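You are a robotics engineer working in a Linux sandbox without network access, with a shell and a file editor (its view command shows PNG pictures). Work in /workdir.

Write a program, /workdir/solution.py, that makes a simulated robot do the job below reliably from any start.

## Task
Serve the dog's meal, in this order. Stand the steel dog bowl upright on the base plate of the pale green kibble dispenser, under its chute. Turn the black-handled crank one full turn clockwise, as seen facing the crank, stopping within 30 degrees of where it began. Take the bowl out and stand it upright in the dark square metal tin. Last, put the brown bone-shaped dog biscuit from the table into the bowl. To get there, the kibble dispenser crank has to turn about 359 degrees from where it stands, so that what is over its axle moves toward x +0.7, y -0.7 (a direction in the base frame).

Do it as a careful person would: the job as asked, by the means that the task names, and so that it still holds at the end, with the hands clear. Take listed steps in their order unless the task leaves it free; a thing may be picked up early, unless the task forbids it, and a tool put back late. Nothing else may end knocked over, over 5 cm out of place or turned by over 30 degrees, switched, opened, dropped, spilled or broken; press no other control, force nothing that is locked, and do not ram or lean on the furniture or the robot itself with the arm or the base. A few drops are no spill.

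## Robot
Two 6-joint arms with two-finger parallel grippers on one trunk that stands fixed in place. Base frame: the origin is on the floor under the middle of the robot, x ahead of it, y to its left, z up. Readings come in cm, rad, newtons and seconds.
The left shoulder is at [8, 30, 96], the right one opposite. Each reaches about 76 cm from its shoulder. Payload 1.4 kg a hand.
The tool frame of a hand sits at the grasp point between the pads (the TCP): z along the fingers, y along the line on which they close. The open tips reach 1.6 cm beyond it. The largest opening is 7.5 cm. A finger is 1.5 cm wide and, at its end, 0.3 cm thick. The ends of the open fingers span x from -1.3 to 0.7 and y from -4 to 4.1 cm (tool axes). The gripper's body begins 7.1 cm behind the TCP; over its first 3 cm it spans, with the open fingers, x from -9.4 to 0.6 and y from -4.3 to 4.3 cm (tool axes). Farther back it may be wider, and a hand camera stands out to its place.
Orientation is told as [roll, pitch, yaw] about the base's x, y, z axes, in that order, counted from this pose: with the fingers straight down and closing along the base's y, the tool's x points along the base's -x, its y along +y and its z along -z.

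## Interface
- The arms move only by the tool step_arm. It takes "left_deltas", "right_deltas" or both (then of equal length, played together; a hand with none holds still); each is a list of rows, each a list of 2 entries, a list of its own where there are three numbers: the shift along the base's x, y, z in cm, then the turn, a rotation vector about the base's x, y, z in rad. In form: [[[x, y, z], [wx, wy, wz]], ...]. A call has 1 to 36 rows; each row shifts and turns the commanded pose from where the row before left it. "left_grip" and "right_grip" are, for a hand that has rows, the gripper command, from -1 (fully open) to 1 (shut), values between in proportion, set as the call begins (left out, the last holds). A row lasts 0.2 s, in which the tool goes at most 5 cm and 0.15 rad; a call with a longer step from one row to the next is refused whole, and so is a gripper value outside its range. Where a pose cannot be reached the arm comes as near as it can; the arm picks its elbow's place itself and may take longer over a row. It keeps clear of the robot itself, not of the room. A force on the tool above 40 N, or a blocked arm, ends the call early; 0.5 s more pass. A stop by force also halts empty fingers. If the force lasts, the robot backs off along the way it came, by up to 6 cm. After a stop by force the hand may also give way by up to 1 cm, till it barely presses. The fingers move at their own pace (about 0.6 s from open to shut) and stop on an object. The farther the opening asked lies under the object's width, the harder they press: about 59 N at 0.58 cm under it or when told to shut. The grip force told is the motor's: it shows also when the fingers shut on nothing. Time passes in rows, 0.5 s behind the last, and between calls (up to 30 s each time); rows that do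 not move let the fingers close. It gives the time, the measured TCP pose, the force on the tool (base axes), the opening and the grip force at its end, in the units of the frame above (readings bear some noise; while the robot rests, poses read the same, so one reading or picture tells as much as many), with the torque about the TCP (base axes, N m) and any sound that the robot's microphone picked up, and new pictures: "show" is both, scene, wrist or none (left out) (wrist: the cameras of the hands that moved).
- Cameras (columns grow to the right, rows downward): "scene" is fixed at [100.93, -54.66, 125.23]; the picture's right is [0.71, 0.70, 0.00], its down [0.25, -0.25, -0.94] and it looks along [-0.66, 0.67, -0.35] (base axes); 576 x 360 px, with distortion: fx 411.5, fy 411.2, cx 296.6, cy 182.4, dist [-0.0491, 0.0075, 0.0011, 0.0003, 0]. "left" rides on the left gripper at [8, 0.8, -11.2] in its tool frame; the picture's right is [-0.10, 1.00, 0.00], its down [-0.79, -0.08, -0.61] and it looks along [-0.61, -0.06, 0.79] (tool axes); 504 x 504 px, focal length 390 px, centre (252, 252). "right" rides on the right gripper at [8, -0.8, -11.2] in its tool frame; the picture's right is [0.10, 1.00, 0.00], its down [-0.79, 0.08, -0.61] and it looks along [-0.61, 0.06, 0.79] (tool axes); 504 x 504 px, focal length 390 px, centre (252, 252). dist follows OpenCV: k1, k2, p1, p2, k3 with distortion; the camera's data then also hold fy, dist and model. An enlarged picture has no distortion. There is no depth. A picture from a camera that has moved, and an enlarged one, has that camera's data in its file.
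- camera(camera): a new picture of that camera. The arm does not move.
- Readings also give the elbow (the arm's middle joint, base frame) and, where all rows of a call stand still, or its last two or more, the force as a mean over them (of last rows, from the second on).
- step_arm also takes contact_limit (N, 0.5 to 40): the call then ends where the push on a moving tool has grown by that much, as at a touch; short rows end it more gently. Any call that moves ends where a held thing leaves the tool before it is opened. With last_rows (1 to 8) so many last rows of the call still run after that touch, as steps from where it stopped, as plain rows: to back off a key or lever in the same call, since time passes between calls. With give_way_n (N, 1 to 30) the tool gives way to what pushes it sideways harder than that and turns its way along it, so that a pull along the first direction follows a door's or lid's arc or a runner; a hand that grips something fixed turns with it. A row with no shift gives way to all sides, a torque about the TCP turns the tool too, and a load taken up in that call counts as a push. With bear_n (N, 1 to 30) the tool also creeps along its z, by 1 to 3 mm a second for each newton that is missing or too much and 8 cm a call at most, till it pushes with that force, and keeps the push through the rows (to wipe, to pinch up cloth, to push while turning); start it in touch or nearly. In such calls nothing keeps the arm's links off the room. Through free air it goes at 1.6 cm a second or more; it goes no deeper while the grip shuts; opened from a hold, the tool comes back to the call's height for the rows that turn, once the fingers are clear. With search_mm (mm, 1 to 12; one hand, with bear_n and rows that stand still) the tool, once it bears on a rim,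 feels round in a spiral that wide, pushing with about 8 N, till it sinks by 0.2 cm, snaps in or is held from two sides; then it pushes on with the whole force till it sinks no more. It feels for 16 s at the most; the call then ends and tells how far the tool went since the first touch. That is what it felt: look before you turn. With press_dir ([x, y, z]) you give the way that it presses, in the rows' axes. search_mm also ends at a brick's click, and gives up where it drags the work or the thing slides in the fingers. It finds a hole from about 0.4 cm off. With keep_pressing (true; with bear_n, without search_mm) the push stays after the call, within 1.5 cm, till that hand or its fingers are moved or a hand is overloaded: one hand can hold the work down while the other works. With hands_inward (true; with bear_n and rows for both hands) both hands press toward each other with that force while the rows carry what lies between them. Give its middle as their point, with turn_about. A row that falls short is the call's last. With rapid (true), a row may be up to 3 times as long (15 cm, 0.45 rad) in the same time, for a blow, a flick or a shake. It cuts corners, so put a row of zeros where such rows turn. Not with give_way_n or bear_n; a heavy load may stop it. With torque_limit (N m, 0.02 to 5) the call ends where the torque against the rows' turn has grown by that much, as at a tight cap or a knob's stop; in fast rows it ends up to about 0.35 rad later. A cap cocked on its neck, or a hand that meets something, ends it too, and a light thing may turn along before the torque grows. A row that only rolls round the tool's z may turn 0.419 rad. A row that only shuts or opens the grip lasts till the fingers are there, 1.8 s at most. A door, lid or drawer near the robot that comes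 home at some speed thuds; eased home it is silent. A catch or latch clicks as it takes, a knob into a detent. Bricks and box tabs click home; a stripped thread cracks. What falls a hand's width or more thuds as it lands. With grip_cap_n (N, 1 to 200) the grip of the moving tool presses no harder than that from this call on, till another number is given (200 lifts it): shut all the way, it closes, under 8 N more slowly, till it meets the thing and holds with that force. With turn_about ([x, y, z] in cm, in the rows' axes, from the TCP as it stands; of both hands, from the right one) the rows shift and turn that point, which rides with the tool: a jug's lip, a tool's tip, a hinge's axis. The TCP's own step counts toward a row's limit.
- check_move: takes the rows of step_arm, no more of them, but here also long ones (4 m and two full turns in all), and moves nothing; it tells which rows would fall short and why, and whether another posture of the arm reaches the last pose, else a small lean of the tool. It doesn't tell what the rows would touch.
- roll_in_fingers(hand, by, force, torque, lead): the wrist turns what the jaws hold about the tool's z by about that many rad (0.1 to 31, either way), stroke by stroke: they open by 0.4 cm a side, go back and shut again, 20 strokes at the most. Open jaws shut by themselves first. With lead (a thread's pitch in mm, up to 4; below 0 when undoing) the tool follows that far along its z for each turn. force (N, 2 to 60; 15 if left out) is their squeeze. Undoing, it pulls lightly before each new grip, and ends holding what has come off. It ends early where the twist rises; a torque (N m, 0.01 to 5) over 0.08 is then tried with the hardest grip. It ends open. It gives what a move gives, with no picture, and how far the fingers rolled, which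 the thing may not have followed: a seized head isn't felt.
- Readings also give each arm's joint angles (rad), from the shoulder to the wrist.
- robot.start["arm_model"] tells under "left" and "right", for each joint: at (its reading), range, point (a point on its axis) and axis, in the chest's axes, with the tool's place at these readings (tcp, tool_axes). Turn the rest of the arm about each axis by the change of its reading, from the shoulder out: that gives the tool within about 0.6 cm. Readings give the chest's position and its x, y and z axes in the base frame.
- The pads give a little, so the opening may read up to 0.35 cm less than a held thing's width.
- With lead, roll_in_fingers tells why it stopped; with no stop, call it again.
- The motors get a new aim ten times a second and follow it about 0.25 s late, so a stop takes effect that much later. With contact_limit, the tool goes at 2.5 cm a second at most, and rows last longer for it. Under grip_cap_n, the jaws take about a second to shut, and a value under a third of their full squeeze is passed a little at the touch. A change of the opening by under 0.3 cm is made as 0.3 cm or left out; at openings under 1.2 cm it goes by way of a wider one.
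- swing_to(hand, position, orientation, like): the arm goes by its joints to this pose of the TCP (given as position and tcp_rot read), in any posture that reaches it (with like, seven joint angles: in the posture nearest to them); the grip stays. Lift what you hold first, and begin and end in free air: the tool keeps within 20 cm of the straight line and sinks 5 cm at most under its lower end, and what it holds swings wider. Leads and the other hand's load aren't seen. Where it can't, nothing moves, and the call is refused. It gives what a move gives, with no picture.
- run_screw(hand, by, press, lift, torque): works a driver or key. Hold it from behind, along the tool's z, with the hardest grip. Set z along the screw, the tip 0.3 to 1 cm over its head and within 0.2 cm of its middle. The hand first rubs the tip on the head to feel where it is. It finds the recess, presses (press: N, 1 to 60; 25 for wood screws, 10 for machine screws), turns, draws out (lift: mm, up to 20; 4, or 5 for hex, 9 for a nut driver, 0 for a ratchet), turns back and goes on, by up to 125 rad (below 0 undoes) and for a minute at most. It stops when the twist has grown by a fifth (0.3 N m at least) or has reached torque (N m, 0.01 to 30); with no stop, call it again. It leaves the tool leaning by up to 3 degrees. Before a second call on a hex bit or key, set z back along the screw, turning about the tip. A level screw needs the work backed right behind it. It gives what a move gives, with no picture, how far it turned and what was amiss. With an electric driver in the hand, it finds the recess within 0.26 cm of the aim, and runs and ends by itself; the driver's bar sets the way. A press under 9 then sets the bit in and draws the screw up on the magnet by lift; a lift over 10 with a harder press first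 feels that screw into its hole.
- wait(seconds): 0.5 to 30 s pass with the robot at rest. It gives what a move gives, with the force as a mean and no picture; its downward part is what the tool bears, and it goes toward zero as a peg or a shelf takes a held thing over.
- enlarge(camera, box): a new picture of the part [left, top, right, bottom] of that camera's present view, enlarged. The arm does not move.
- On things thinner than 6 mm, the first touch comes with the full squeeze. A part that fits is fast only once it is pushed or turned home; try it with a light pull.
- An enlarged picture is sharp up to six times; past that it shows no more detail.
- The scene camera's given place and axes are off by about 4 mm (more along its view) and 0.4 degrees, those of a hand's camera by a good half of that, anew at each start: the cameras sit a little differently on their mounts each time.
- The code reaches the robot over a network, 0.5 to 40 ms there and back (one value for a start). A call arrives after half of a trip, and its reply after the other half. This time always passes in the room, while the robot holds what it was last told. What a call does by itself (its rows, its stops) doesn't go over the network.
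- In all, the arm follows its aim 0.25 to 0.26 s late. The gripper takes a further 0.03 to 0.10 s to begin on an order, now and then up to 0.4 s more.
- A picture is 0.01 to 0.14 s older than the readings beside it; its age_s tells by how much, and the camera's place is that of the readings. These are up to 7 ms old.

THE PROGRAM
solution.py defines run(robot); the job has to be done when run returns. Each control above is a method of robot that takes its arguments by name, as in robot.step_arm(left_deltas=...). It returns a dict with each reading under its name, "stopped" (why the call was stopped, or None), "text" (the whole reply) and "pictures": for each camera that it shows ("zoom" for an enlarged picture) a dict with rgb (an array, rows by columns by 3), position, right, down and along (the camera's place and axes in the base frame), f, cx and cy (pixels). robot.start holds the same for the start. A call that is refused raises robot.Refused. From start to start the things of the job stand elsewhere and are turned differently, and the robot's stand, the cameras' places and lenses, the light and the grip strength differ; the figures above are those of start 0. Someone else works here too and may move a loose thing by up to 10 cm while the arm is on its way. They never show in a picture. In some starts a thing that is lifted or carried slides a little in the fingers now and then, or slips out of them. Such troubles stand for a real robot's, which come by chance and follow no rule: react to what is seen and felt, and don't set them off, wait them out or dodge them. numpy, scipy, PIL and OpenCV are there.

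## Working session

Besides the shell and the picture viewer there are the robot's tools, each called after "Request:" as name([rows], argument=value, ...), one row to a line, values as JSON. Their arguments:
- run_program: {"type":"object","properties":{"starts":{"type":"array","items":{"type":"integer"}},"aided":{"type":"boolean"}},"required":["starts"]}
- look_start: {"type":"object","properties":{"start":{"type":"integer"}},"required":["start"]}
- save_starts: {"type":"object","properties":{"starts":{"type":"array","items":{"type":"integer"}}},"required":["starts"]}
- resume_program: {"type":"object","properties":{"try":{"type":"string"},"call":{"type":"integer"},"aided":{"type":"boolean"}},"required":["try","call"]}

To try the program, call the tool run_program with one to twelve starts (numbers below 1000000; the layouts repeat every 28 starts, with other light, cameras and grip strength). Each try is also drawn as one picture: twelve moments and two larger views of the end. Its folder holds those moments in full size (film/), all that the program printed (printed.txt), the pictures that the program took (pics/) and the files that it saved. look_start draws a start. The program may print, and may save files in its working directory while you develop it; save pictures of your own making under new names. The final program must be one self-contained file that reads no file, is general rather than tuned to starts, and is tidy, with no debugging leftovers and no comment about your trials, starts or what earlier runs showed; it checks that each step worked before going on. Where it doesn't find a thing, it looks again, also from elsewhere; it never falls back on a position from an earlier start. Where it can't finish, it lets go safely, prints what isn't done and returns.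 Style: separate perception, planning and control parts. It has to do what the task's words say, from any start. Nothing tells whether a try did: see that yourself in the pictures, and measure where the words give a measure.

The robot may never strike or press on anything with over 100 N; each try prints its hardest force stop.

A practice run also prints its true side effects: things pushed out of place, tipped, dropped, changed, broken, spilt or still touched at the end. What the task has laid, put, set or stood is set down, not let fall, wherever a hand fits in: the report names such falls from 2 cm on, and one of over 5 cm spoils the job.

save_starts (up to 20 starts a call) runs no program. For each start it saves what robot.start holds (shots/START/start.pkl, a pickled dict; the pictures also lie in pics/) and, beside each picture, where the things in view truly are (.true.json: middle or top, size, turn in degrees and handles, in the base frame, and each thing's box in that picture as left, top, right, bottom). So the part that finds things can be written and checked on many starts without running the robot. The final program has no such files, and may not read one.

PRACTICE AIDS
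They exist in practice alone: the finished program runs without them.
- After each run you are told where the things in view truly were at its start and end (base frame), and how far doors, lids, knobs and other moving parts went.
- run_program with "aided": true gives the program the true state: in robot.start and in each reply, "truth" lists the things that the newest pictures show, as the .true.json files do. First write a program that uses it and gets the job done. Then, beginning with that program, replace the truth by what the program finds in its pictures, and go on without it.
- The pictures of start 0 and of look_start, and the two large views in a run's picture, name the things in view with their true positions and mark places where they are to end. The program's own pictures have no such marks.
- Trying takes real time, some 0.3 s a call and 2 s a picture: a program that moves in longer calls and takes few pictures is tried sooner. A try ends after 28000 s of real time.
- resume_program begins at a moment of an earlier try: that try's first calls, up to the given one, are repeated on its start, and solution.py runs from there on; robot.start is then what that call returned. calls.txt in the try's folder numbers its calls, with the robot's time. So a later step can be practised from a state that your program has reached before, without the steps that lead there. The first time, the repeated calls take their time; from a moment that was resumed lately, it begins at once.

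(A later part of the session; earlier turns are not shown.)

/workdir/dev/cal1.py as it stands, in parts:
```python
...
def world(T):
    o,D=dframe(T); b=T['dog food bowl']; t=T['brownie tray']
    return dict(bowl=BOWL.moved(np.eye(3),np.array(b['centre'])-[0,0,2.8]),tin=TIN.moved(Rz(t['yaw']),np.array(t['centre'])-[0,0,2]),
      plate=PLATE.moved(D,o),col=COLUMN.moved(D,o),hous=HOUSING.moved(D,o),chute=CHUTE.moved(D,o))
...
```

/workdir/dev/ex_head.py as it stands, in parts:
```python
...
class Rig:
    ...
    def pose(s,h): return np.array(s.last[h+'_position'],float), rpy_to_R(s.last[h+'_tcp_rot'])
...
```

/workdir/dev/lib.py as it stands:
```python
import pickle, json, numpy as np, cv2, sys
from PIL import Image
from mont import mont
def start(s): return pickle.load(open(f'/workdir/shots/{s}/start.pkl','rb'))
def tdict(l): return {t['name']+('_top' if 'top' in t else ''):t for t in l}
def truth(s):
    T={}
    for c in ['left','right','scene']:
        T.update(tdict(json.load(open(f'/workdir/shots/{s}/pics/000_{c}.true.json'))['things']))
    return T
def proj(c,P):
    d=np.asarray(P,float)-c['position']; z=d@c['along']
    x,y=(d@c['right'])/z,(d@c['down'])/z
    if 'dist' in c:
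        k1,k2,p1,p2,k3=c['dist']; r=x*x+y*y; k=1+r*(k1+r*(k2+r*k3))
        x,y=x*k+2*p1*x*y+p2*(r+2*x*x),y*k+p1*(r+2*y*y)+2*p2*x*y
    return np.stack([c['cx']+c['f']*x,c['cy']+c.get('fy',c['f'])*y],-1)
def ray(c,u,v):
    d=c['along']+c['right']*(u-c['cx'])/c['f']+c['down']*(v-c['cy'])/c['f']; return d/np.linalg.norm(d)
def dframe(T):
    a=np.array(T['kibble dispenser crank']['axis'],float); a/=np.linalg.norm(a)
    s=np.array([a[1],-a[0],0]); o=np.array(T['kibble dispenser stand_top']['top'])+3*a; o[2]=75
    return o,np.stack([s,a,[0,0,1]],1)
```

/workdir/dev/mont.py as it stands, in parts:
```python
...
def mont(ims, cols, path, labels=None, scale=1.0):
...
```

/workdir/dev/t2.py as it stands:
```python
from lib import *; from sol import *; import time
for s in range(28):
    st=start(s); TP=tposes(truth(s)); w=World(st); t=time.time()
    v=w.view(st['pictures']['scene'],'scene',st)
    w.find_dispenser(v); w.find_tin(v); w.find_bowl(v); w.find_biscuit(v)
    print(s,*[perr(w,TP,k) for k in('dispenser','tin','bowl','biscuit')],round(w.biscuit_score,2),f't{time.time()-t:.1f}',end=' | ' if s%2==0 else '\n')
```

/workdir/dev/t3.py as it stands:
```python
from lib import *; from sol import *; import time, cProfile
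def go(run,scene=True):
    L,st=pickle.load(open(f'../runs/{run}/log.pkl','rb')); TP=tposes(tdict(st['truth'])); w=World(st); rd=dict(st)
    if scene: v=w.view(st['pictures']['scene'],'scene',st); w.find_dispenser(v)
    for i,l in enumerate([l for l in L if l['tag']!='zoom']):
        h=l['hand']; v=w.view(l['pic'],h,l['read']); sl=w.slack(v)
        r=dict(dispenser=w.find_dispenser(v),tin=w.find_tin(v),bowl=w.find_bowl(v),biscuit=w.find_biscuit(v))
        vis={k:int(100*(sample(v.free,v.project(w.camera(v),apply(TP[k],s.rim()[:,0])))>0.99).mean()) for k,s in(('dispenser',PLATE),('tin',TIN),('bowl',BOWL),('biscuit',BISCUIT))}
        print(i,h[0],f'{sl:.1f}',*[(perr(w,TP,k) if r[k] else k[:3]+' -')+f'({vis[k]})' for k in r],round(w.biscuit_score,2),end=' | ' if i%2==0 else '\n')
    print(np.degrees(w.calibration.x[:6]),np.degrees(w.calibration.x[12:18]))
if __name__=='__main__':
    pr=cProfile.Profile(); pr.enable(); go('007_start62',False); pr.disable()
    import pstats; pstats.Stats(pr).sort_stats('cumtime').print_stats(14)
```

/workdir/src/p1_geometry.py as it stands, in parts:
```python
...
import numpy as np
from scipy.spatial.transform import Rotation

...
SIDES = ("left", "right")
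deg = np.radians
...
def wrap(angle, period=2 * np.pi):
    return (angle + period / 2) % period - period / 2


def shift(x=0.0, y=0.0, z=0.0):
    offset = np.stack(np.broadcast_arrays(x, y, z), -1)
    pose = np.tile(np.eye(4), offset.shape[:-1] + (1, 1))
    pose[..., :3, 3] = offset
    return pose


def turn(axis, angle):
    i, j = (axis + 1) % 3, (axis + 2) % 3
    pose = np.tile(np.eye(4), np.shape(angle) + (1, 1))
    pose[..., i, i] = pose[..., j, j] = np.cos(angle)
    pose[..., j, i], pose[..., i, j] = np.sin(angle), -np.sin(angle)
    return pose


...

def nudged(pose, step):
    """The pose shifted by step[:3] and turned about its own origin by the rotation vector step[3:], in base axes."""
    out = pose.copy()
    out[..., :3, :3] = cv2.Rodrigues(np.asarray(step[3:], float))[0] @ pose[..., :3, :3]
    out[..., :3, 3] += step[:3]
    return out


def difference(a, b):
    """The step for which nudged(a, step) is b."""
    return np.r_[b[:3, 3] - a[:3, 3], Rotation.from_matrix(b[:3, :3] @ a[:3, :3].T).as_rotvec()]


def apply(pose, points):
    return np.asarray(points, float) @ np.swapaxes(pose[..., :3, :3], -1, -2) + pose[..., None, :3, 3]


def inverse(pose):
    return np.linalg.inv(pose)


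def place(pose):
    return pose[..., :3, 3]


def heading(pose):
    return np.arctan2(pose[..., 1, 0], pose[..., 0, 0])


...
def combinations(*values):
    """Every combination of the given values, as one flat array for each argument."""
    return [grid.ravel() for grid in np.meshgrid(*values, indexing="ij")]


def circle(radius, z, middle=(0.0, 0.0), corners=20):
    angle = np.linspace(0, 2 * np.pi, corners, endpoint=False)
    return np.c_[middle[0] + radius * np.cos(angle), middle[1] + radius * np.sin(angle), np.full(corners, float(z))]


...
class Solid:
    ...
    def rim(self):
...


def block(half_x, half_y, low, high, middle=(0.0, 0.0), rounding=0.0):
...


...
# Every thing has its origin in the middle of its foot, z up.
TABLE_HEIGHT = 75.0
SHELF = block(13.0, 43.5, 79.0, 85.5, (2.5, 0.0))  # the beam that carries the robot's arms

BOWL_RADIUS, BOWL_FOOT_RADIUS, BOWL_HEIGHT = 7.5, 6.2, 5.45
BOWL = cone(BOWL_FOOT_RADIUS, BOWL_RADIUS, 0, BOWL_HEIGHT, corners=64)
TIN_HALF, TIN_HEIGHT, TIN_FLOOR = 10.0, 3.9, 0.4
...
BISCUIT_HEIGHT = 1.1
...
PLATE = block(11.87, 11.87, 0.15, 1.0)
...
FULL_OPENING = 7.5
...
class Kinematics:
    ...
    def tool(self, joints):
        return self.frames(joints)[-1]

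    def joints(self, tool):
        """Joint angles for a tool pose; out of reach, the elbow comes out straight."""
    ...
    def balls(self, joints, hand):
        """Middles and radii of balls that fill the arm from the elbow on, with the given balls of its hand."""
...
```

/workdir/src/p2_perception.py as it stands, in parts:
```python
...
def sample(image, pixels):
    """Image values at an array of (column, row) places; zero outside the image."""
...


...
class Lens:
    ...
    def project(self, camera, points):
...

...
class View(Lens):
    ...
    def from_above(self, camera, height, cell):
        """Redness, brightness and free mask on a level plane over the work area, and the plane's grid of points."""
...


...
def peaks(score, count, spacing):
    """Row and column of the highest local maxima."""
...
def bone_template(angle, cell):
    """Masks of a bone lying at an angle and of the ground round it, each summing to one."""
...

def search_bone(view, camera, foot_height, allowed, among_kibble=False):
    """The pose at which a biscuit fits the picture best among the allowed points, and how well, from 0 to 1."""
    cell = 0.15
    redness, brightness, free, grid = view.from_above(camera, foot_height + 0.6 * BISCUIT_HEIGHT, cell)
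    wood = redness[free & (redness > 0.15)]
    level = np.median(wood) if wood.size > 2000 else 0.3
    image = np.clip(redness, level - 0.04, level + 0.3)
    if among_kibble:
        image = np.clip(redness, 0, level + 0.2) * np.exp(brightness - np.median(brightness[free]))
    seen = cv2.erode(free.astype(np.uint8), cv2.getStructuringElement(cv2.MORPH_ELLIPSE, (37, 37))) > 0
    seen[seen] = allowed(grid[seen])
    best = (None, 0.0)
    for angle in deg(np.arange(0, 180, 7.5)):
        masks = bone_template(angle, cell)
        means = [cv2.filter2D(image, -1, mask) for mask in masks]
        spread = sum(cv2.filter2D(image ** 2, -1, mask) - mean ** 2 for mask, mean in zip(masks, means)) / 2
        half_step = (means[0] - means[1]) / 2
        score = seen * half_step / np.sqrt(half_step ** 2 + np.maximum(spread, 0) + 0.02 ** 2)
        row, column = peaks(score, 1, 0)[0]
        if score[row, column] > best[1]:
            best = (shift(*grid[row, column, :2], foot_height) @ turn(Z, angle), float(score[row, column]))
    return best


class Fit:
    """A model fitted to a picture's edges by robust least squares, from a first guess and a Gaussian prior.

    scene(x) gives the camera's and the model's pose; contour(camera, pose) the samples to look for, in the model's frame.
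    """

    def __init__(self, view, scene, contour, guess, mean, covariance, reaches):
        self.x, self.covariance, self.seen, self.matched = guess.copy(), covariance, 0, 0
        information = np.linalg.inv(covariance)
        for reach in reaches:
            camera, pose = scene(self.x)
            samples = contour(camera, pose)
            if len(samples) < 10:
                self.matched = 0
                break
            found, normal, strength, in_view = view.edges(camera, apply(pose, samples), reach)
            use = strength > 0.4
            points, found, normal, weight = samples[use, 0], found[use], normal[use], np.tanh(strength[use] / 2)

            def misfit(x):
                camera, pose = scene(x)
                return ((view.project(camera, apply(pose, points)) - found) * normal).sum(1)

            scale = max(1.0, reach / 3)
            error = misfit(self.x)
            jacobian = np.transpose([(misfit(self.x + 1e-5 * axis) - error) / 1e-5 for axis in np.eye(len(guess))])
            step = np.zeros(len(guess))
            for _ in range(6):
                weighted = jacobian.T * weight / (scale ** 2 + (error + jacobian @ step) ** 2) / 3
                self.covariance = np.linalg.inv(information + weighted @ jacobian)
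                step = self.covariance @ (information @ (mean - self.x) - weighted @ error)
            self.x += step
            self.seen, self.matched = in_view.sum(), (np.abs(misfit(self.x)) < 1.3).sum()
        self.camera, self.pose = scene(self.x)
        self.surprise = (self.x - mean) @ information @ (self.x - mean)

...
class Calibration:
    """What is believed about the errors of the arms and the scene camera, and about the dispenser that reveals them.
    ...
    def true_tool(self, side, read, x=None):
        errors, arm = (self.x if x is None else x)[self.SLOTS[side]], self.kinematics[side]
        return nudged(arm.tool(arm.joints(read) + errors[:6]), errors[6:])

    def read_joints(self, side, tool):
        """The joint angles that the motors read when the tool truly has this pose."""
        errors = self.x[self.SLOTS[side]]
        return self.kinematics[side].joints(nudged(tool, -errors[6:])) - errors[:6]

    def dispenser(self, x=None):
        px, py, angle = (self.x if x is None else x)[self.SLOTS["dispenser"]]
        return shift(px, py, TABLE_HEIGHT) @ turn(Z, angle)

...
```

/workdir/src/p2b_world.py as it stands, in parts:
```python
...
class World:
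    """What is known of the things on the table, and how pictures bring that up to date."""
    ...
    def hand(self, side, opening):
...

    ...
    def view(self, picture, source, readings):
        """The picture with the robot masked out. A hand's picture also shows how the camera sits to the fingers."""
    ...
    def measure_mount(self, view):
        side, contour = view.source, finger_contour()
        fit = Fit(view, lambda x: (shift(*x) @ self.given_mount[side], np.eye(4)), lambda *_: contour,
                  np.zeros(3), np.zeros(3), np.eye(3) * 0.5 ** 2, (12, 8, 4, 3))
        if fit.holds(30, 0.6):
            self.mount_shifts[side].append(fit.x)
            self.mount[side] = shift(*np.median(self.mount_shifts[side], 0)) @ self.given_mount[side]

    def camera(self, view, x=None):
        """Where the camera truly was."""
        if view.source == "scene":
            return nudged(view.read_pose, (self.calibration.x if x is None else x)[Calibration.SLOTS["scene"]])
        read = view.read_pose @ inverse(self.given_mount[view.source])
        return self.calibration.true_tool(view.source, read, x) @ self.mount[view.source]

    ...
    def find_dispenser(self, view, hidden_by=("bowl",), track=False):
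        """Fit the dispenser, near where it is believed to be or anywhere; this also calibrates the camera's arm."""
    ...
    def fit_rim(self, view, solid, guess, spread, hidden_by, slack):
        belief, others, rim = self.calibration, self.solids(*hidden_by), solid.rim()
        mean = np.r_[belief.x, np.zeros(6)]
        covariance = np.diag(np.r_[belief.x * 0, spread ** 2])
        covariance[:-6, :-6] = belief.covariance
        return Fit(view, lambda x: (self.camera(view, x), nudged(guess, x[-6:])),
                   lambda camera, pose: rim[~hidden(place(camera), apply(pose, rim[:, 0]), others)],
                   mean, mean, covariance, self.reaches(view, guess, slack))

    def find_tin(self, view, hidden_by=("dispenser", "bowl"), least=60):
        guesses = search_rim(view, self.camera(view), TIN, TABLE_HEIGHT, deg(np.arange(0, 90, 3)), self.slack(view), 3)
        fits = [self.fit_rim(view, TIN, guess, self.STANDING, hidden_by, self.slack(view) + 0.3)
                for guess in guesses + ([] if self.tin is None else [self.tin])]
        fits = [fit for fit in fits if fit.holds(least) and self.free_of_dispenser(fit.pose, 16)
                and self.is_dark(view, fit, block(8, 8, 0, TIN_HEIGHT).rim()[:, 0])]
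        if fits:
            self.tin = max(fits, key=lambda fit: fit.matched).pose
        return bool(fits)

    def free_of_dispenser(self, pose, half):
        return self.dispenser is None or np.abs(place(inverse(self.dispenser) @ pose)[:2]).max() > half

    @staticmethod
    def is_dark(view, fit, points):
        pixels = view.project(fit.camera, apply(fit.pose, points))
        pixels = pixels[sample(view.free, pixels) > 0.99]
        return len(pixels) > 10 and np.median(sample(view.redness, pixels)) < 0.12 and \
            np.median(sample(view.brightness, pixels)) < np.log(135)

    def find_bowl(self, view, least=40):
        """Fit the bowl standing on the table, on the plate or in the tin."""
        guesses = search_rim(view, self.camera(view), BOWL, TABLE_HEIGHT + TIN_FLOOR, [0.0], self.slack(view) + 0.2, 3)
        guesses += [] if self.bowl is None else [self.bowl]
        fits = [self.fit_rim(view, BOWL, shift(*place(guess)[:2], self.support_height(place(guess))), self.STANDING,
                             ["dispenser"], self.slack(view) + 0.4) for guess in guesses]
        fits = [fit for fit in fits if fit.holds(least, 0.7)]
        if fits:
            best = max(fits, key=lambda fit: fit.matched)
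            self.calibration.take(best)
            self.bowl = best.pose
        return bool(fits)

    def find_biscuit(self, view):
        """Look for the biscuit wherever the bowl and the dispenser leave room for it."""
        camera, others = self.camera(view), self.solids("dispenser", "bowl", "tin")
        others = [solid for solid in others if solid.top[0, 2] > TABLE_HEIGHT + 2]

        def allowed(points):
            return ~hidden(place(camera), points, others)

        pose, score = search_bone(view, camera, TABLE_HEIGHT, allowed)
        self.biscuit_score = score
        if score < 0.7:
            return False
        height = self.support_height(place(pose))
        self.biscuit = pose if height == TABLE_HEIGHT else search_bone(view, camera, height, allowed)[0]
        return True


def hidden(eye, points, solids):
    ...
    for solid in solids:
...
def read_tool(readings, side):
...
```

```bash
cd /workdir/src; python3 - <<'E'
import re
def sub(f,a,b,n=1):
    s=open(f).read(); assert s.count(a)>=1,(f,a); open(f,'w').write(s.replace(a,b) if n==0 else s.replace(a,b,n))
def between(f,a,b,new):
    s=open(f).read(); i=s.index(a); j=s.index(b,i); open(f,'w').write(s[:i]+new+s[j:])
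between('p1_geometry.py','def nudged','def difference','''def nudged(pose, step):
    """The pose shifted by step[:3] and turned about its own origin by the rotation vector step[3:], in base axes."""
    step = np.asarray(step, float)
    rotation = Rotation.from_rotvec(step[..., 3:].reshape(-1, 3)).as_matrix().reshape(step.shape[:-1] + (3, 3))
    out = shift(*np.moveaxis(place(pose) + step[..., :3], -1, 0))
    out[..., :3, :3] = rotation @ pose[..., :3, :3]
    return out


''')
f='p2_perception.py'
sub(f,'''            error = misfit(self.x)
            jacobian = np.transpose([(misfit(self.x + 1e-5 * axis) - error) / 1e-5 for axis in np.eye(len(guess))])
''','''            error = misfit(self.x)
            jacobian = (misfit(self.x + 1e-5 * np.eye(len(guess))) - error).T / 1e-5
''')
sub(f,"- found) * normal).sum(1)","- found) * normal).sum(-1)")
sub(f,'''(self.x if x is None else x)[self.SLOTS[side]], self.kinematics[side]
        return nudged(arm.tool(arm.joints(read) + errors[:6]), errors[6:])''','''(self.x if x is None else x)[..., self.SLOTS[side]], self.kinematics[side]
        return nudged(arm.tool(arm.joints(read) + errors[..., :6]), errors[..., 6:])''')
sub(f,'''(self.x if x is None else x)[self.SLOTS["dispenser"]]''','''np.moveaxis((self.x if x is None else x)[..., self.SLOTS["dispenser"]], -1, 0)''')
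between(f,'def search_bone','class Fit','''def search_bone(view, camera, foot_height, allowed):
    """The pose at which a biscuit fits the picture best among the allowed points, and how well, from 0 to 1."""
    cell, half = 0.15, 38
    redness, _, free, grid = view.from_above(camera, foot_height + 0.6 * BISCUIT_HEIGHT, cell)
    woody = (free & (redness > 0.17)).astype(np.float32)
    usual = np.median(redness[woody > 0]) if woody.sum() > 5000 else 0.3
    nearby = [cv2.blur(image, (81, 81)) for image in (woody * np.minimum(redness, usual + 0.1), woody)]
    excess = woody * np.clip(redness - (nearby[0] + 0.1 * usual) / (nearby[1] + 0.1), -0.05, 0.25)
    blobs = cv2.blur(excess, (17, 17)) - cv2.blur(excess, (61, 61))
    excess, free = np.pad(excess, half), np.pad(free, half).astype(np.float32)
    best = (None, 0.0)
    for row, column in peaks(blobs, 12, 20):
        if not allowed(grid[row, column][None])[0]:
            continue
        crop, seen = (image[row:row + 2 * half + 1, column:column + 2 * half + 1] for image in (excess, free))
        for angle in deg(np.arange(0, 180, 6)):
            masks = bone_template(angle, cell)
            means, squares, shown = ([cv2.matchTemplate(image, mask, cv2.TM_CCORR) for mask in masks]
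                                     for image in (crop, crop ** 2, seen))
            spread = np.maximum(sum(squares) - means[0] ** 2 - means[1] ** 2, 0) / 2
            step = (means[0] - means[1]) / 2
            score = step / np.sqrt(step ** 2 + spread + 0.02 ** 2) * (shown[0] > 0.95) * (shown[1] > 0.6)
            offset = (np.array(peaks(score, 1, 0)[0][::-1]) - len(score) // 2) * cell
            if score.max() > best[1]:
                best = (shift(*(grid[row, column, :2] + offset), foot_height) @ turn(Z, angle), float(score.max()))
    return best


''')
f='p2b_world.py'
sub(f,"(shift(*x) @ self.given_mount[side], np.eye(4))","(shift(*x.T) @ self.given_mount[side], np.eye(4))")
sub(f,'x)[Calibration.SLOTS["scene"]])','x)[..., Calibration.SLOTS["scene"]])')
sub(f,"nudged(guess, x[-6:])","nudged(guess, x[..., -6:])")
sub(f,"def find_bowl(self, view, least=40)","def find_bowl(self, view, least=26)")
sub(f,'''                and self.is_dark(view, fit, block(8, 8, 0, TIN_HEIGHT).rim()[:, 0])]''','''                and self.share(view, fit, block(8, 8, 0, TIN_HEIGHT), (view.redness < 0.14) & (view.brightness < 5)) > 0.7
                and self.share(view, fit, block(11.5, 11.5, 0, TIN_HEIGHT), view.redness > 0.14) > 0.5]''')
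between(f,'    @staticmethod\n    def is_dark','    def find_bowl','''    @staticmethod
    def share(view, fit, solid, mask):
        """The share of the solid's top edge, placed as in the fit, that lies on the mask."""
        pixels = view.project(fit.camera, apply(fit.pose, solid.rim()[:, 0]))
        free = sample(view.free, pixels)
        return (sample(mask.astype(np.float32), pixels) * free).sum() / max(free.sum(), 10)

''')
E
cat > ../dev/ed.py <<'E'
def sub(f,a,b,n=1):
    f='/workdir/src/'+f; s=open(f).read(); assert s.count(a)>=1,(f,a); assert n==0 or s.count(a)==1,('many',f,a); open(f,'w').write(s.replace(a,b))
def between(f,a,b,new):
    f='/workdir/src/'+f; s=open(f).read(); i=s.index(a); j=s.index(b,i) if b else len(s); open(f,'w').write(s[:i]+new+s[j:])
E
cd ../dev; python3 t2.py | cut -c1-150; python3 -c "
from t3 import *
t=time.time(); go('006_start12'); print(time.time()-t)"
```

```text
0 dis 0.4/-0 tin -- bow 0.6 bis 66.4/-78!! 0.7 t2.8 | 1 dis 0.5/0 tin -- bow 0.3 bis -- 0.67 t2.2
2 dis 0.2/0 tin 1.0/0 bow 0.6 bis -- 0.6 t1.8 | 3 dis 0.8/-0 tin 0.9/-1 bow -- bis -- 0.64 t1.9
4 dis -- tin -- bow 0.7 bis 0.9/3 0.85 t1.9 | 5 dis 0.4/0 tin 0.3/0 bow 0.5 bis 69.3/-25!! 0.72 t1.7
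6 dis 0.4/0 tin 0.2/0 bow 0.2 bis -- 0.66 t1.8 | 7 dis 0.1/-0 tin -- bow 0.3 bis 1.1/1 0.84 t1.8
8 dis 0.9/-0 tin 0.8/-0 bow -- bis -- 0.67 t2.2 | 9 dis 1.8/0 tin -- bow -- bis 1.6/-2 0.83 t2.2
10 dis 0.1/0 tin -- bow -- bis 1.1/0 0.83 t2.0 | 11 dis 0.5/-0 tin 0.6/-1 bow -- bis 1.6/3 0.78 t2.0
12 dis 0.5/-0 tin -- bow 0.9 bis 1.6/-3 0.73 t1.7 | 13 dis 0.4/-0 tin -- bow 0.7 bis -- 0.66 t1.8
14 dis 1.3/0 tin -- bow 0.6 bis 0.4/2 0.9 t1.7 | 15 dis 0.4/0 tin -- bow 0.9 bis -- 0.69 t1.8
16 dis 0.5/-0 tin -- bow 0.5 bis 1.2/-2 0.76 t1.8 | 17 dis 0.6/-0 tin 0.8/0 bow -- bis 1.8/2 0.8 t1.9
18 dis 0.5/0 tin -- bow 0.9 bis -- 0.66 t1.9 | 19 dis 0.7/-0 tin 0.9/-1 bow 1.0 bis -- 0.63 t1.8
20 dis 0.3/-0 tin 0.3/-0 bow -- bis -- 0.67 t1.7 | 21 dis 0.7/-0 tin 0.7/-0 bow 0.8 bis 1.3/0 0.79 t1.6
22 dis 1.4/0 tin -- bow 1.7 bis -- 0.67 t1.8 | 23 dis 0.5/-0 tin -- bow 0.5 bis -- 0.66 t1.7
24 dis 0.5/0 tin 0.1/-0 bow -- bis 0.9/2 0.76 t2.3 | 25 dis -- tin -- bow 0.1 bis 0.8/0 0.81 t1.4
26 dis 0.8/-0 tin 0.7/-0 bow -- bis 0.3/2 0.81 t2.6 | 27 dis 0.4/0 tin 0.9/2 bow 0.8 bis -- 0.61 t2.4
0 l 1.5 dis 0.3/0(59) tin -(8) bow 0.2(76) bis 0.2/-3(100) 0.9 | 1 l 0.4 dis 0.3/0(100) tin 0.5/0(65) bow 0.3(82) bis 0.0/-3(88) 0.87
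2 l 0.3 dis 0.3/0(83) tin -(41) bow 0.3(79) bis 0.2/-3(100) 0.9 | 3 l 0.3 dis 0.3/0(93) tin -(10) bow -(20) bis -(0) 0.48
4 l 0.3 dis 0.3/0(100) tin -(0) bow -(14) bis -(0) 0.51 | 5 l 0.3 dis 0.3/0(60) tin -(0) bow -(0) bis -(0) 0.47
6 l 0.3 dis 0.4/0(40) tin -(5) bow 0.4(84) bis 0.5/3(100) 0.86 | 7 l 0.3 dis 0.4/0(46) tin 0.5/0(71) bow -(28) bis 0.4/-3(100) 0.89
8 l 0.3 dis 0.4/0(41) tin 0.6/0(64) bow 0.5(43) bis 0.6/-3(100) 0.89 | 9 r 1.5 dis -(24) tin -(0) bow -(31) bis -(0) 0.69
10 r 1.5 dis 0.3/0(80) tin -(22) bow 0.1(50) bis 47.4/87!!(34) 0.7 | 11 r 0.3 dis 0.3/0(74) tin 0.5/1(70) bow -(0) bis 47.5/-87!!(0) 0.7
12 r 0.3 dis 0.3/0(0) tin 0.5/0(72) bow -(0) bis -(0) 0.5 | 13 r 0.3 dis -(0) tin -(0) bow -(0) bis -(0) 0.0
14 r 0.3 dis 0.3/0(29) tin -(0) bow -(0) bis -(0) 0.62 | 15 r 0.3 dis 0.3/0(46) tin 0.6/0(66) bow -(0) bis -(0) 0.52
16 r 0.3 dis 0.3/0(100) tin 0.4/1(57) bow -(0) bis 47.6/-87!!(0) 0.7 | [ 0.05  0.85 -1.27  1.99 -1.09  0.76] [ 0.68  0.21 -0.23  0.28  0.88 -1.28]
30.605998277664185
```

```bash
cd /workdir/src; cat > p3_planning.py <<'E'

# ======================================================================================================================
# Planning
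# ======================================================================================================================

STRAIGHT_DOWN = turn(Y, np.pi)
WALL_SLANT = np.arctan2(BOWL_RADIUS - BOWL_FOOT_RADIUS, BOWL_HEIGHT)
RIM_OPENING, RIM_APPROACH = 3.6, 5.5
BOWL_BALLS = np.vstack([np.c_[circle(BOWL_RADIUS - 0.3, BOWL_HEIGHT - 0.3, corners=24), np.full(24, 0.3)],
                        np.c_[circle(BOWL_FOOT_RADIUS - 0.2, 0.3, corners=24), np.full(24, 0.3)]])


def between(a, b, count):
    return a + np.linspace(0, 1, count)[:, None] * (b - a)


def route(start, goal, clearance, scale, margin):
    """The shortest way found through at most two waypoints that keeps the margin, or as much as its ends have.

    It works in any coordinates: clearance rates a stack of them, and scale turns their steps into about centimetres.
    """
    def length(way):
        return np.linalg.norm(np.diff(way, axis=0) * scale, axis=1).sum()

    end_room = np.minimum(clearance(np.array([start, goal])), margin) - 0.05

    def is_clear(way):
        points = np.concatenate([between(a, b, int(length([a, b]) / 1.2) + 2) for a, b in zip(way, way[1:])])
        from_ends = np.linalg.norm((points[:, None] - [start, goal]) * scale, axis=-1)
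        return np.all(clearance(points) >= np.minimum(margin, (end_room + 0.1 * from_ends).min(1)))

    if is_clear([start, goal]):
        return [start, goal]
    random = np.random.default_rng(0)
    for spread, count in itertools.product((3, 7, 14), (1, 2)):
        shares = np.sort(random.uniform(size=(300, count, 1)), 1)
        waypoints = start + shares * (goal - start) + random.normal(size=(300, count, len(start))) * spread / scale
        waypoints = waypoints[(clearance(waypoints) >= margin).all(1)]
        for way in sorted(([start, *middle, goal] for middle in waypoints), key=length)[:60]:
            if is_clear(way):
                return way
    return None


def rim_grip(bearing, lean, flip, depth=1.2):
    """Tool pose in the bowl's frame for a pinch on the wall, the fingers leaning along the rim."""
    on_wall = turn(Z, bearing) @ shift(BOWL_RADIUS - 0.05, 0, BOWL_HEIGHT) @ turn(Y, WALL_SLANT) @ shift(z=-depth)
    return on_wall @ turn(Z, flip * np.pi / 2) @ STRAIGHT_DOWN @ turn(Y, lean)


def raised(pose, height):
    return shift(z=height) @ pose


def upright(coordinates):
    """A level pose from x, y, z and heading."""
    x, y, z, angle = np.moveaxis(coordinates, -1, 0)
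    return shift(x, y, z) @ turn(Z, angle)


class Planner:
    """Finds reachable, collision-free poses and ways for one arm in the room as it is known now."""
    EVERYTHING = ("dispenser", "crank", "tin", "bowl", "biscuit")
    JOINT_SCALE = np.array([45.0, 40.0, 30.0, 22.0, 16.0, 10.0])

    def __init__(self, world, side, readings):
        self.world, self.side, self.arm = world, side, world.kinematics[side]
        self.now = self.arm.joints(world.calibration.true_tool(side, read_tool(readings, side)))
        other = SIDES[1 - SIDES.index(side)]
        joints = world.kinematics[other].joints(world.calibration.true_tool(other, read_tool(readings, other)))
        self.other_arm = world.kinematics[other].balls(joints, world.hand(other, FULL_OPENING))

    def leeway(self, joints):
        return self.arm.leeway(joints - self.world.calibration.joint_offsets(self.side))

    def clearance(self, joints, solids, opening=FULL_OPENING, floor=TABLE_HEIGHT, with_other_arm=True):
        """Least distance of the arm from the solids, the table and the robot; negative where a joint would run out."""
        middles, radii = self.arm.balls(joints, self.world.hand(self.side, opening))
        distance = np.minimum(middles[..., 2] - floor, ROOM_HALF_WIDTH - np.abs(middles[..., 1]))
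        for solid in solids + [SHELF]:
            distance = np.minimum(distance, solid.distance(middles))
        upper_arm = self.arm.base + np.linspace(0, 0.6, 4)[:, None] * (middles[..., :1, :] - self.arm.base)
        own = np.linalg.norm(middles[..., 5:, None, :] - upper_arm[..., None, :, :], axis=-1).min(-1) - 5.5
        distance[..., 5:] = np.minimum(distance[..., 5:], own)
        if with_other_arm:
            apart = cdist(middles.reshape(-1, 3), self.other_arm[0]) - self.other_arm[1] - 2
            distance = np.minimum(distance, apart.min(1).reshape(distance.shape))
        return np.minimum((distance - radii).min(-1), 60 * self.leeway(joints))

    def room_at(self, tools, solids, opening, **options):
        """Clearance at each tool pose of a stack."""
        joints = self.arm.joints(tools)
        room = np.full(joints.shape[:-1], -9.0)
        reached = self.leeway(joints) > 0
        if reached.any():
            room[reached] = self.clearance(joints[reached], solids, opening, **options)
        return room

    def effort(self, tools):
        return np.linalg.norm((self.arm.joints(tools) - self.now) * self.JOINT_SCALE, axis=-1)

    def free_way(self, tool, opening=FULL_OPENING, things=EVERYTHING):
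        """Legs of tool poses that lead there by the joints, or None."""
        solids = self.world.solids(*things)
        way = route(self.now, self.arm.joints(tool), lambda joints: self.clearance(joints, solids, opening, CRUISE_FLOOR),
                    self.JOINT_SCALE, 3.0)
        return way and [self.arm.tool(between(a, b, 30)) for a, b in zip(way, way[1:])]

    def rest_pose(self):
        outward = np.sign(self.arm.base[1])
        return shift(27, self.arm.base[1] + 4 * outward, 100) @ turn(Z, 0.19 * outward) @ turn(Y, -deg(12)) @ STRAIGHT_DOWN

    def lookouts(self, points, hidden_by, distances, off_vertical, avoid=(), aims=None):
        """Tool poses from which the camera sees the most of the points, best first, each with what it sees."""
        aims = points.mean(0)[None] if aims is None else aims
        aim, bearing, slant, roll, distance = combinations(
            range(len(aims)), deg([-50, -25, 0, 25, 50]), deg(off_vertical), deg([-80, -40, 0, 40, 80]), distances)
        aim = aims[aim]
        bearing = bearing + np.arctan2(aim[:, 1] - self.arm.base[1], aim[:, 0] - self.arm.base[0])
        cameras = shift(*aim.T) @ turn(Z, bearing) @ turn(Y, -slant) @ STRAIGHT_DOWN @ turn(Z, roll + np.pi / 2) \
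            @ shift(z=-distance) @ turn(X, -deg(17))
        tools = cameras @ inverse(self.world.mount[self.side])
        usable = self.room_at(tools, self.world.solids(*self.EVERYTHING), FULL_OPENING, floor=CRUISE_FLOOR) > 3.5
        for earlier in avoid:
            usable &= np.linalg.norm(place(cameras) - place(earlier @ self.world.mount[self.side]), axis=1) > 8
        if not usable.any():
            return []
        tools, cameras, lens = tools[usable], cameras[usable], self.world.lens[self.side]
        sight = np.linalg.norm(points - place(cameras)[:, None], axis=-1)
        seen = (sample(lens.free, lens.project(cameras, points)) > 0.99) & (sight < 1.4 * max(distances))
        seen &= ~hidden(place(cameras), points, self.world.solids(*hidden_by) + [SHELF])
        merit = seen.sum(1) / max(seen.sum(1).max(), 1) - self.effort(tools) / 400 - distance[usable] / 300
        return [(tools[i], seen[i]) for i in np.argsort(-merit)[:8] if seen[i].any()]

    def rim_grips(self, bowl, lean, flip, with_other_arm=False):
        """For each lean and flip, the ease of a pinch at each bearing round a bowl standing there; -inf if impossible."""
        bearings = deg(np.arange(0, 360, 7.5))
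        tools = shift(*place(bowl)) @ rim_grip(bearings[None], lean[:, None], flip[:, None])
        solids = self.world.solids("dispenser", "crank", "tin", "biscuit")
        room = np.minimum(self.room_at(tools, solids, RIM_OPENING, with_other_arm=with_other_arm),
                          self.room_at(raised(tools, RIM_APPROACH), solids, RIM_OPENING, with_other_arm=with_other_arm))
        leeway = np.minimum(*(self.leeway(self.arm.joints(raised(tools, height))) for height in (0, RIM_APPROACH)))
        return bearings, np.where(room > 0.5, np.minimum(room, 2.0) / 2 + np.minimum(leeway, 0.35) / 0.35, -np.inf)

    def bowl_transfer(self, bowl, goal):
        """The easiest pinch that serves at both places: its cost, lean, flip and the two bearings; or None."""
        lean, flip = combinations(deg(np.arange(-60, 31, 5)), [-1, 1])
        bearings, at_start = self.rim_grips(bowl, lean, flip)
        _, at_goal = self.rim_grips(goal, lean, flip)
        swing = np.abs(wrap(bearings[:, None] - bearings))
        cost = 0.5 * swing + np.abs(lean + deg(10))[:, None, None] / deg(20) - at_start[:, :, None] - at_goal[:, None, :]
        cost[:, swing > deg(100)] = np.inf
        i, j, k = np.unravel_index(np.argmin(cost), cost.shape)
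        return (cost[i, j, k], lean[i], flip[i], bearings[j], bearings[k]) if np.isfinite(cost[i, j, k]) else None

    def carry_way(self, bowl, goal, tool_in_bowl):
        """Legs of tool poses that bring the held bowl, level all the way, from one pose to another; or None."""
        solids = self.world.solids("dispenser", "crank", "tin", "biscuit")

        def clearance(coordinates):
            bowls = upright(coordinates)
            middles = apply(bowls, BOWL_BALLS[:, :3])
            room = np.min([middles[..., 2] - TABLE_HEIGHT] + [solid.distance(middles) for solid in solids + [SHELF]], 0)
            return np.minimum((room - BOWL_BALLS[:, 3]).min(-1), self.room_at(bowls @ tool_in_bowl, solids, 1.0))

        start = np.r_[place(bowl), heading(bowl)]
        end = np.r_[place(goal), start[3] + wrap(heading(goal) - start[3])]
        way = route(start, end, clearance, np.array([1, 1, 2, 12]), 1.5)
        return way and [upright(between(a, b, 30)) @ tool_in_bowl for a, b in zip(way, way[1:])]

E
cat > p4_control.py <<'E'

# ======================================================================================================================
# Control
# ======================================================================================================================


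class Setback(Exception):
    """A step did not go as planned; it may be tried again after a fresh look."""


class Link:
    """The robot, with its latest readings."""

    def __init__(self, robot):
        self.robot, self.readings = robot, dict(robot.start)

    def call(self, name, **arguments):
        try:
            reply = getattr(self.robot, name)(**arguments)
        except self.robot.Refused as refusal:
            raise Setback(f"the robot refused {name}: {refusal}") from refusal
        self.readings.update(reply)
        return reply


class Arm:
    """Moves one arm through true tool poses, allowing for the errors that the calibration has found."""
    ROW_TIME, ROWS_PER_CALL = 0.2, 36

    def __init__(self, link, world, side):
        self.link, self.world, self.side = link, world, side

    @property
    def tool(self):
        return self.world.calibration.true_tool(self.side, read_tool(self.link.readings, self.side))

    @property
    def opening(self):
        return self.link.readings[self.side + "_width"]

    @property
    def force(self):
        return np.array(self.link.readings[self.side + "_force"], float)

    def planner(self):
        return Planner(self.world, self.side, self.link.readings)

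    def play(self, steps, **options):
        """Send rows of (shift, turn). Returns why the robot stopped early, or None."""
        for first in range(0, len(steps), self.ROWS_PER_CALL):
            rows = [[list(map(float, step[:3])), list(map(float, step[3:]))] for step in steps[first:first + self.ROWS_PER_CALL]]
            stopped = self.link.call("step_arm", **{self.side + "_deltas": rows}, **options)["stopped"]
            if stopped:
                return stopped
        return None

    def rows(self, tools, speed):
        """Rows that lead from the present reading through the poses, starting and ending gently."""
        arm = self.world.kinematics[self.side]
        poses = [read_tool(self.link.readings, self.side), *arm.tool(self.world.calibration.read_joints(self.side, tools))]
        steps = np.array([difference(a, b) for a, b in zip(poses, poses[1:])])
        times = np.maximum(np.linalg.norm(steps[:, :3], axis=1) / speed,
                           np.linalg.norm(steps[:, 3:], axis=1) / min(0.62, speed / 22)) + 1e-6
        clock = np.r_[0, np.cumsum(times)]
        count = int(np.ceil(clock[-1] / self.ROW_TIME))
        pace = np.array([0.3, 0.7] + [1.0] * (count - 2) + [0.7, 0.3] if count > 2 else [1.0] * count)
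        marks = np.r_[0, np.cumsum(pace)] / pace.sum() * clock[-1]
        index = np.clip(np.searchsorted(clock, marks) - 1, 0, len(steps) - 1)
        stations = [nudged(poses[i], steps[i] * (mark - clock[i]) / times[i]) for i, mark in zip(index, marks)]
        return [difference(a, b) for a, b in zip(stations, stations[1:])]

    def follow(self, tools, speed, **options):
        stopped = self.play(self.rows(tools, speed), **options)
        if stopped:
            raise Setback(f"the {self.side} arm was stopped: {stopped}")

    def move(self, tool, speed=8.0, **options):
        self.follow(tool[None], speed, **options)

    def settle(self, tool, within=0.2, tries=2):
        """Take up what friction and sag have left of a move."""
        for _ in range(tries):
            left = difference(self.tool, tool)
            if np.linalg.norm(left[:3]) < within and np.linalg.norm(left[3:]) < deg(1):
                return
            self.move(tool, 4.0)

    def travel(self, tool, opening=FULL_OPENING, things=Planner.EVERYTHING, speed=20.0):
        """Go there by a planned way; False if there is none."""
        legs = self.planner().free_way(tool, opening, things)
        for leg in legs or []:
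            self.follow(leg, speed)
        return bool(legs)

    def set_fingers(self, opening, force=200):
        self.play([np.zeros(6)] * 2, **{self.side + "_grip": float(1 - 2 * opening / FULL_OPENING)}, grip_cap_n=force)
        for _ in range(4):
            before = self.opening
            self.play([np.zeros(6)])
            if abs(self.opening - before) < 0.05:
                return

    def look(self):
        picture = self.link.call("camera", camera=self.side)["pictures"][self.side]
        return self.world.view(picture, self.side, self.link.readings)

E
python3 - <<'E'
import sys; sys.path.insert(0,'../dev')
from ed import *
sub('p1_geometry.py','from scipy.spatial.transform','from scipy.spatial.distance import cdist\nfrom scipy.spatial.transform')
sub('p1_geometry.py','TABLE_HEIGHT = 75.0\n','TABLE_HEIGHT = 75.0\nCRUISE_FLOOR = TABLE_HEIGHT + 3.0  # free moves keep their margin above this, for low things not yet seen\nROOM_HALF_WIDTH = 56.0  # the arms stay this near the middle line, clear of chairs and the worktop\n')
sub('p2_perception.py','    def read_joints(','    def joint_offsets(self, side):\n        return self.x[self.SLOTS[side]][:6]\n\n    def read_joints(')
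sub('p2b_world.py','if score < 0.7:','if score < (0.73 if view.source == "scene" else 0.78):')
E
cat > ../dev/devtail.py <<'E'


import pickle as _pk
np.set_printoptions(precision=2,suppress=True,linewidth=200)
def tdict(l): return {t['name']+('_top' if 'top' in t else ''):t for t in l}
def tru(link,name='dog food bowl'):
    t=tdict(link.readings.get('truth') or []).get(name); return t and {k:t[k] for k in ('centre','tilt','foot_top_z','now','yaw') if k in t}
def scene_zoom(link,P,rad=16):
    c=link.robot.start['pictures']['scene']; d=P-c['position']; z=d@c['along']
    u,v,k=c['cx']+c['f']*(d@c['right'])/z, c['cy']+c['f']*(d@c['down'])/z, c['f']/z*rad
    if 0<u<576 and 0<v<360: link.call('enlarge',camera='scene',box=[max(0,int(u-k)),max(0,int(v-k)),min(576,int(u+k)),min(360,int(v+k))])
E
cat > ../dev/mk.sh <<'E'
#!/bin/bash
cd /workdir; if [ -n "$1" ]; then cat src/p*.py dev/devtail.py dev/$1 > solution.py; else cat src/p*.py > solution.py; fi; python3 -m py_compile solution.py
E
cat > ../dev/ex3.py <<'E'
def run(robot):
    link=Link(robot); w=World(robot.start); a=Arm(link,w,'left')
    v=w.view(robot.start['pictures']['scene'],'scene',link.readings); print(w.find_dispenser(v),w.find_tin(v),w.find_bowl(v))
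    done=[]
    for i in range(2):
        L=a.planner().lookouts(apply(w.dispenser,PLATE.rim()[::4,0]),['dispenser'],[30,38,46],[25,40,55],avoid=done)
        print(L[0][1].mean(),a.travel(L[0][0])); done.append(L[0][0]); v=a.look(); print(w.find_dispenser(v),w.find_tin(v),w.find_bowl(v),np.degrees(w.calibration.x[:6]))
    for lean in (-10,-35,-55):
        L=a.planner().lookouts(apply(w.bowl,BOWL.rim()[::2,0]),['dispenser'],[26,32],[15,30,45])
        a.travel(L[0][0]); v=a.look(); print(w.find_dispenser(v,track=True),w.find_bowl(v),place(w.bowl),tru(link))
        b,e=a.planner().rim_grips(w.bowl,deg(np.array([lean])),np.array([1])); j=np.argmax(e[0]-0.01*a.planner().effort(shift(*place(w.bowl))@rim_grip(b,deg(lean),1)))
        G=rim_grip(b[j],deg(lean),1); print('lean',lean,'bearing',np.degrees(b[j]),e[0,j])
        print(a.travel(raised(shift(*place(w.bowl))@G,RIM_APPROACH))); v=a.look(); print(w.find_dispenser(v,track=True),w.find_bowl(v),place(w.bowl))
        a.set_fingers(RIM_OPENING); T=shift(*place(w.bowl))@G; a.move(T,5); a.settle(T); print('at',difference(T,a.tool),a.opening); a.look()
        a.set_fingers(0); a.look(); print('shut',a.opening,a.force,tru(link))
        a.move(raised(T,4),4); a.settle(raised(T,4)); a.look(); print('up',difference(raised(T,4),a.tool),a.opening,a.force,tru(link)); scene_zoom(link,place(T))
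        a.move(shift(3,3,4)@T,10); a.move(raised(T,4),10); a.look(); print('up2',a.opening,tru(link))
        a.move(T,3); a.look(); print('down',difference(T,a.tool),a.force,tru(link)); a.set_fingers(RIM_OPENING); a.move(raised(T,RIM_APPROACH),5); a.set_fingers(7.5); a.look(); print(tru(link),link.readings['clock'])
E
../dev/mk.sh ex3.py
```

```text
(no output)
```

Request:
run_program(starts=[13], aided=true)

```text
start 13: the program ran to its end; ended at 92 s after 90 calls; force stops 0; side effects: none; picture: runs/008_start13/film.png
truly, at the start (base frame, cm): dog food bowl middle [42.6, 3.6, 77.8], turned -159.0 degrees; kibble dispenser stand top [72.1, -1.4, 76.2], turned -45.0 degrees; kibble dispenser crank middle [72.5, -5.8, 98.1], turned to 1.2 degrees (shut 0.0, open 360.0); brownie tray top [65.0, 28.1, 75.4], turned -53.0 degrees; dog biscuit middle [27.3, 11.6, 75.5], turned 97.0 degrees; brownie tray middle [65.0, 28.1, 77.0], turned -53.0 degrees
truly, at the end (base frame, cm): dog food bowl middle [43.7, 1.3, 77.8], turned -166.0 degrees; kibble dispenser stand top [72.1, -1.4, 76.2], turned -45.0 degrees; kibble dispenser crank middle [72.5, -5.8, 98.1], turned to 1.2 degrees (shut 0.0, open 360.0); brownie tray top [65.0, 28.1, 75.4], turned -53.0 degrees; kibble dispenser middle [74.2, 0.7, 98.5], turned -45.0 degrees; brownie tray middle [65.0, 28.1, 77.0], turned -53.0 degrees
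truly, parts that move: kibble dispenser crank turns from 0 (shut) to 360 (open) degrees: 1.2 at the start, 1.2 to 1.2 on the way, 1.2 at the end
86]
0.825 True
True False False [-0.09 -0.37 -0.15 -1.36  0.99  1.02]
True True [43.07  3.39 75.01] {'centre': [42.6, 3.6, 77.8], 'tilt': 0, 'foot_top_z': [75.0, 80.6], 'yaw': -159.0}
lean -10 bearing 232.5 2.0
True
False True [43.39  3.2  75.  ]
at [-0.06 -0.08 -0.02 -0.   -0.   -0.  ] 3.6
shut 0.42 [-2.3  2.6  1.3] {'centre': [43.2, 2.9, 77.8], 'tilt': 0, 'foot_top_z': [75.0, 80.6], 'yaw': -167.0}
up [ 0.12 -0.34  0.33 -0.01 -0.   -0.  ] 0.42 [ 4.4 -4.3 -2.7] {'centre': [43.2, 2.3, 82.0], 'tilt': 1, 'foot_top_z': [79.0, 85.0], 'yaw': -167.0}
up2 0.42 {'centre': [43.5, 2.7, 82.6], 'tilt': 1, 'foot_top_z': [79.6, 85.6], 'yaw': -166.0}
down [ 0.11 -0.18  0.51 -0.01 -0.01 -0.  ] [ 0.8  1.2 -0.6] {'centre': [43.3, 2.6, 78.3], 'tilt': 1, 'foot_top_z': [75.4, 81.2], 'yaw': -167.0}
{'centre': [43.3, 2.5, 77.8], 'tilt': 0, 'foot_top_z': [75.0, 80.6], 'yaw': -167.0} 33.7
True True [43.96  2.21 75.  ] {'centre': [43.3, 2.5, 77.8], 'tilt': 0, 'foot_top_z': [75.0, 80.6], 'yaw': -167.0}
lean -35 bearing 255.00000000000003 2.0
True
True True [43.92  2.18 75.01]
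at [ 0.06 -0.   -0.04  0.   -0.01  0.  ] 3.6
shut 0.53 [-2.3  2.3  2.1] {'centre': [43.7, 2.1, 77.9], 'tilt': 1, 'foot_top_z': [75.0, 80.8], 'yaw': -170.0}
up [-0.08 -0.14 -0.05 -0.    0.01  0.  ] 0.53 [ 1.1  0.5 -3. ] {'centre': [43.4, 2.0, 81.6], 'tilt': 1, 'foot_top_z': [78.6, 84.6], 'yaw': -170.0}
up2 0.53 {'centre': [43.5, 2.1, 82.2], 'tilt': 1, 'foot_top_z': [79.3, 85.1], 'yaw': -171.0}
down [ 0.22 -0.32  1.   -0.01 -0.01  0.  ] [-1.3 -0.3 -1.1] {'centre': [43.8, 1.9, 78.7], 'tilt': 0, 'foot_top_z': [75.8, 81.5], 'yaw': -170.0}
{'centre': [43.7, 1.9, 77.8], 'tilt': 0, 'foot_top_z': [75.0, 80.6], 'yaw': -170.0} 61.4
True True [44.47  1.61 75.01] {'centre': [43.7, 1.9, 77.8], 'tilt': 0, 'foot_top_z': [75.0, 80.6], 'yaw': -170.0}
lean -55 bearing 277.5 2.0
True
True False [44.47  1.61 75.01]
at [-0.2   0.16 -0.37  0.01  0.01  0.  ] 3.6
shut 0.75 [-2.   3.3  1.7] {'centre': [43.3, 1.7, 78.0], 'tilt': 2, 'foot_top_z': [74.9, 81.1], 'yaw': -166.0}
up [ 0.07 -0.33  0.33 -0.01 -0.   -0.01] 0.73 [ 0.7  0.6 -2.2] {'centre': [43.6, 1.0, 82.1], 'tilt': 3, 'foot_top_z': [78.7, 85.5], 'yaw': -167.0}
up2 0.73 {'centre': [43.7, 1.1, 82.7], 'tilt': 4, 'foot_top_z': [79.2, 86.2], 'yaw': -166.0}
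down [ 0.08 -0.16  0.38 -0.01 -0.01 -0.  ] [ 1.2 -2.3 -1. ] {'centre': [43.6, 1.3, 78.2], 'tilt': 4, 'foot_top_z': [74.7, 81.6], 'yaw': -166.0}
{'centre': [43.7, 1.3, 77.8], 'tilt': 0, 'foot_top_z': [75.0, 80.6], 'yaw': -166.0} 91.8
```

```bash
cd /workdir/dev; cat > pics.py <<'E'
import sys,glob,numpy as np; from PIL import Image; from mont import mont
run=sys.argv[1]; fs=[f for f in sorted(glob.glob(f'/workdir/runs/{run}/pics/*.png'))]
if len(sys.argv)==2: print(' '.join(f.split('/')[-1][:-4] for f in fs)); sys.exit()
sel=[int(x) for x in sys.argv[2].split(',')]; sc=float(sys.argv[3]) if len(sys.argv)>3 else 0.7; cols=int(sys.argv[4]) if len(sys.argv)>4 else 4
fs=[f for n in sel for f in fs if int(f.split('/')[-1][:3])==n]
mont([np.array(Image.open(f).convert('RGB'))[:400,:504] for f in fs],cols,'/workdir/dev/a.png',[f.split('/')[-1][:-4] for f in fs],sc)
E
python3 pics.py 008_start13; python3 pics.py 008_start13 3,4,5,7,13,16,21,22,23,25,26,29 0.75
```

```text
000_left 000_right 000_scene 002_left 005_left 007_left 009_left 015_left 019_left 023_left 024_zoom 028_left 030_left 037_left 041_left 043_left 049_left 053_left 056_left 057_zoom 061_left 063_left 070_left 074_left 076_left 083_left 087_left 092_left 093_zoom 096_left 099_left 106_left
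```

View /workdir/dev/a.png

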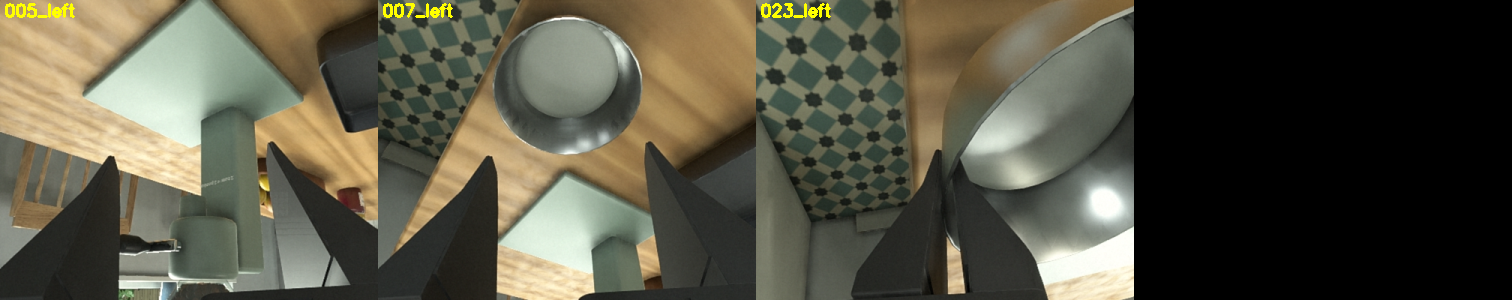

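```bash
cd /workdir/dev; python3 pics.py 008_start13 9,15,43,56,76,83,92,93 0.8
```

```text
(no output)
```

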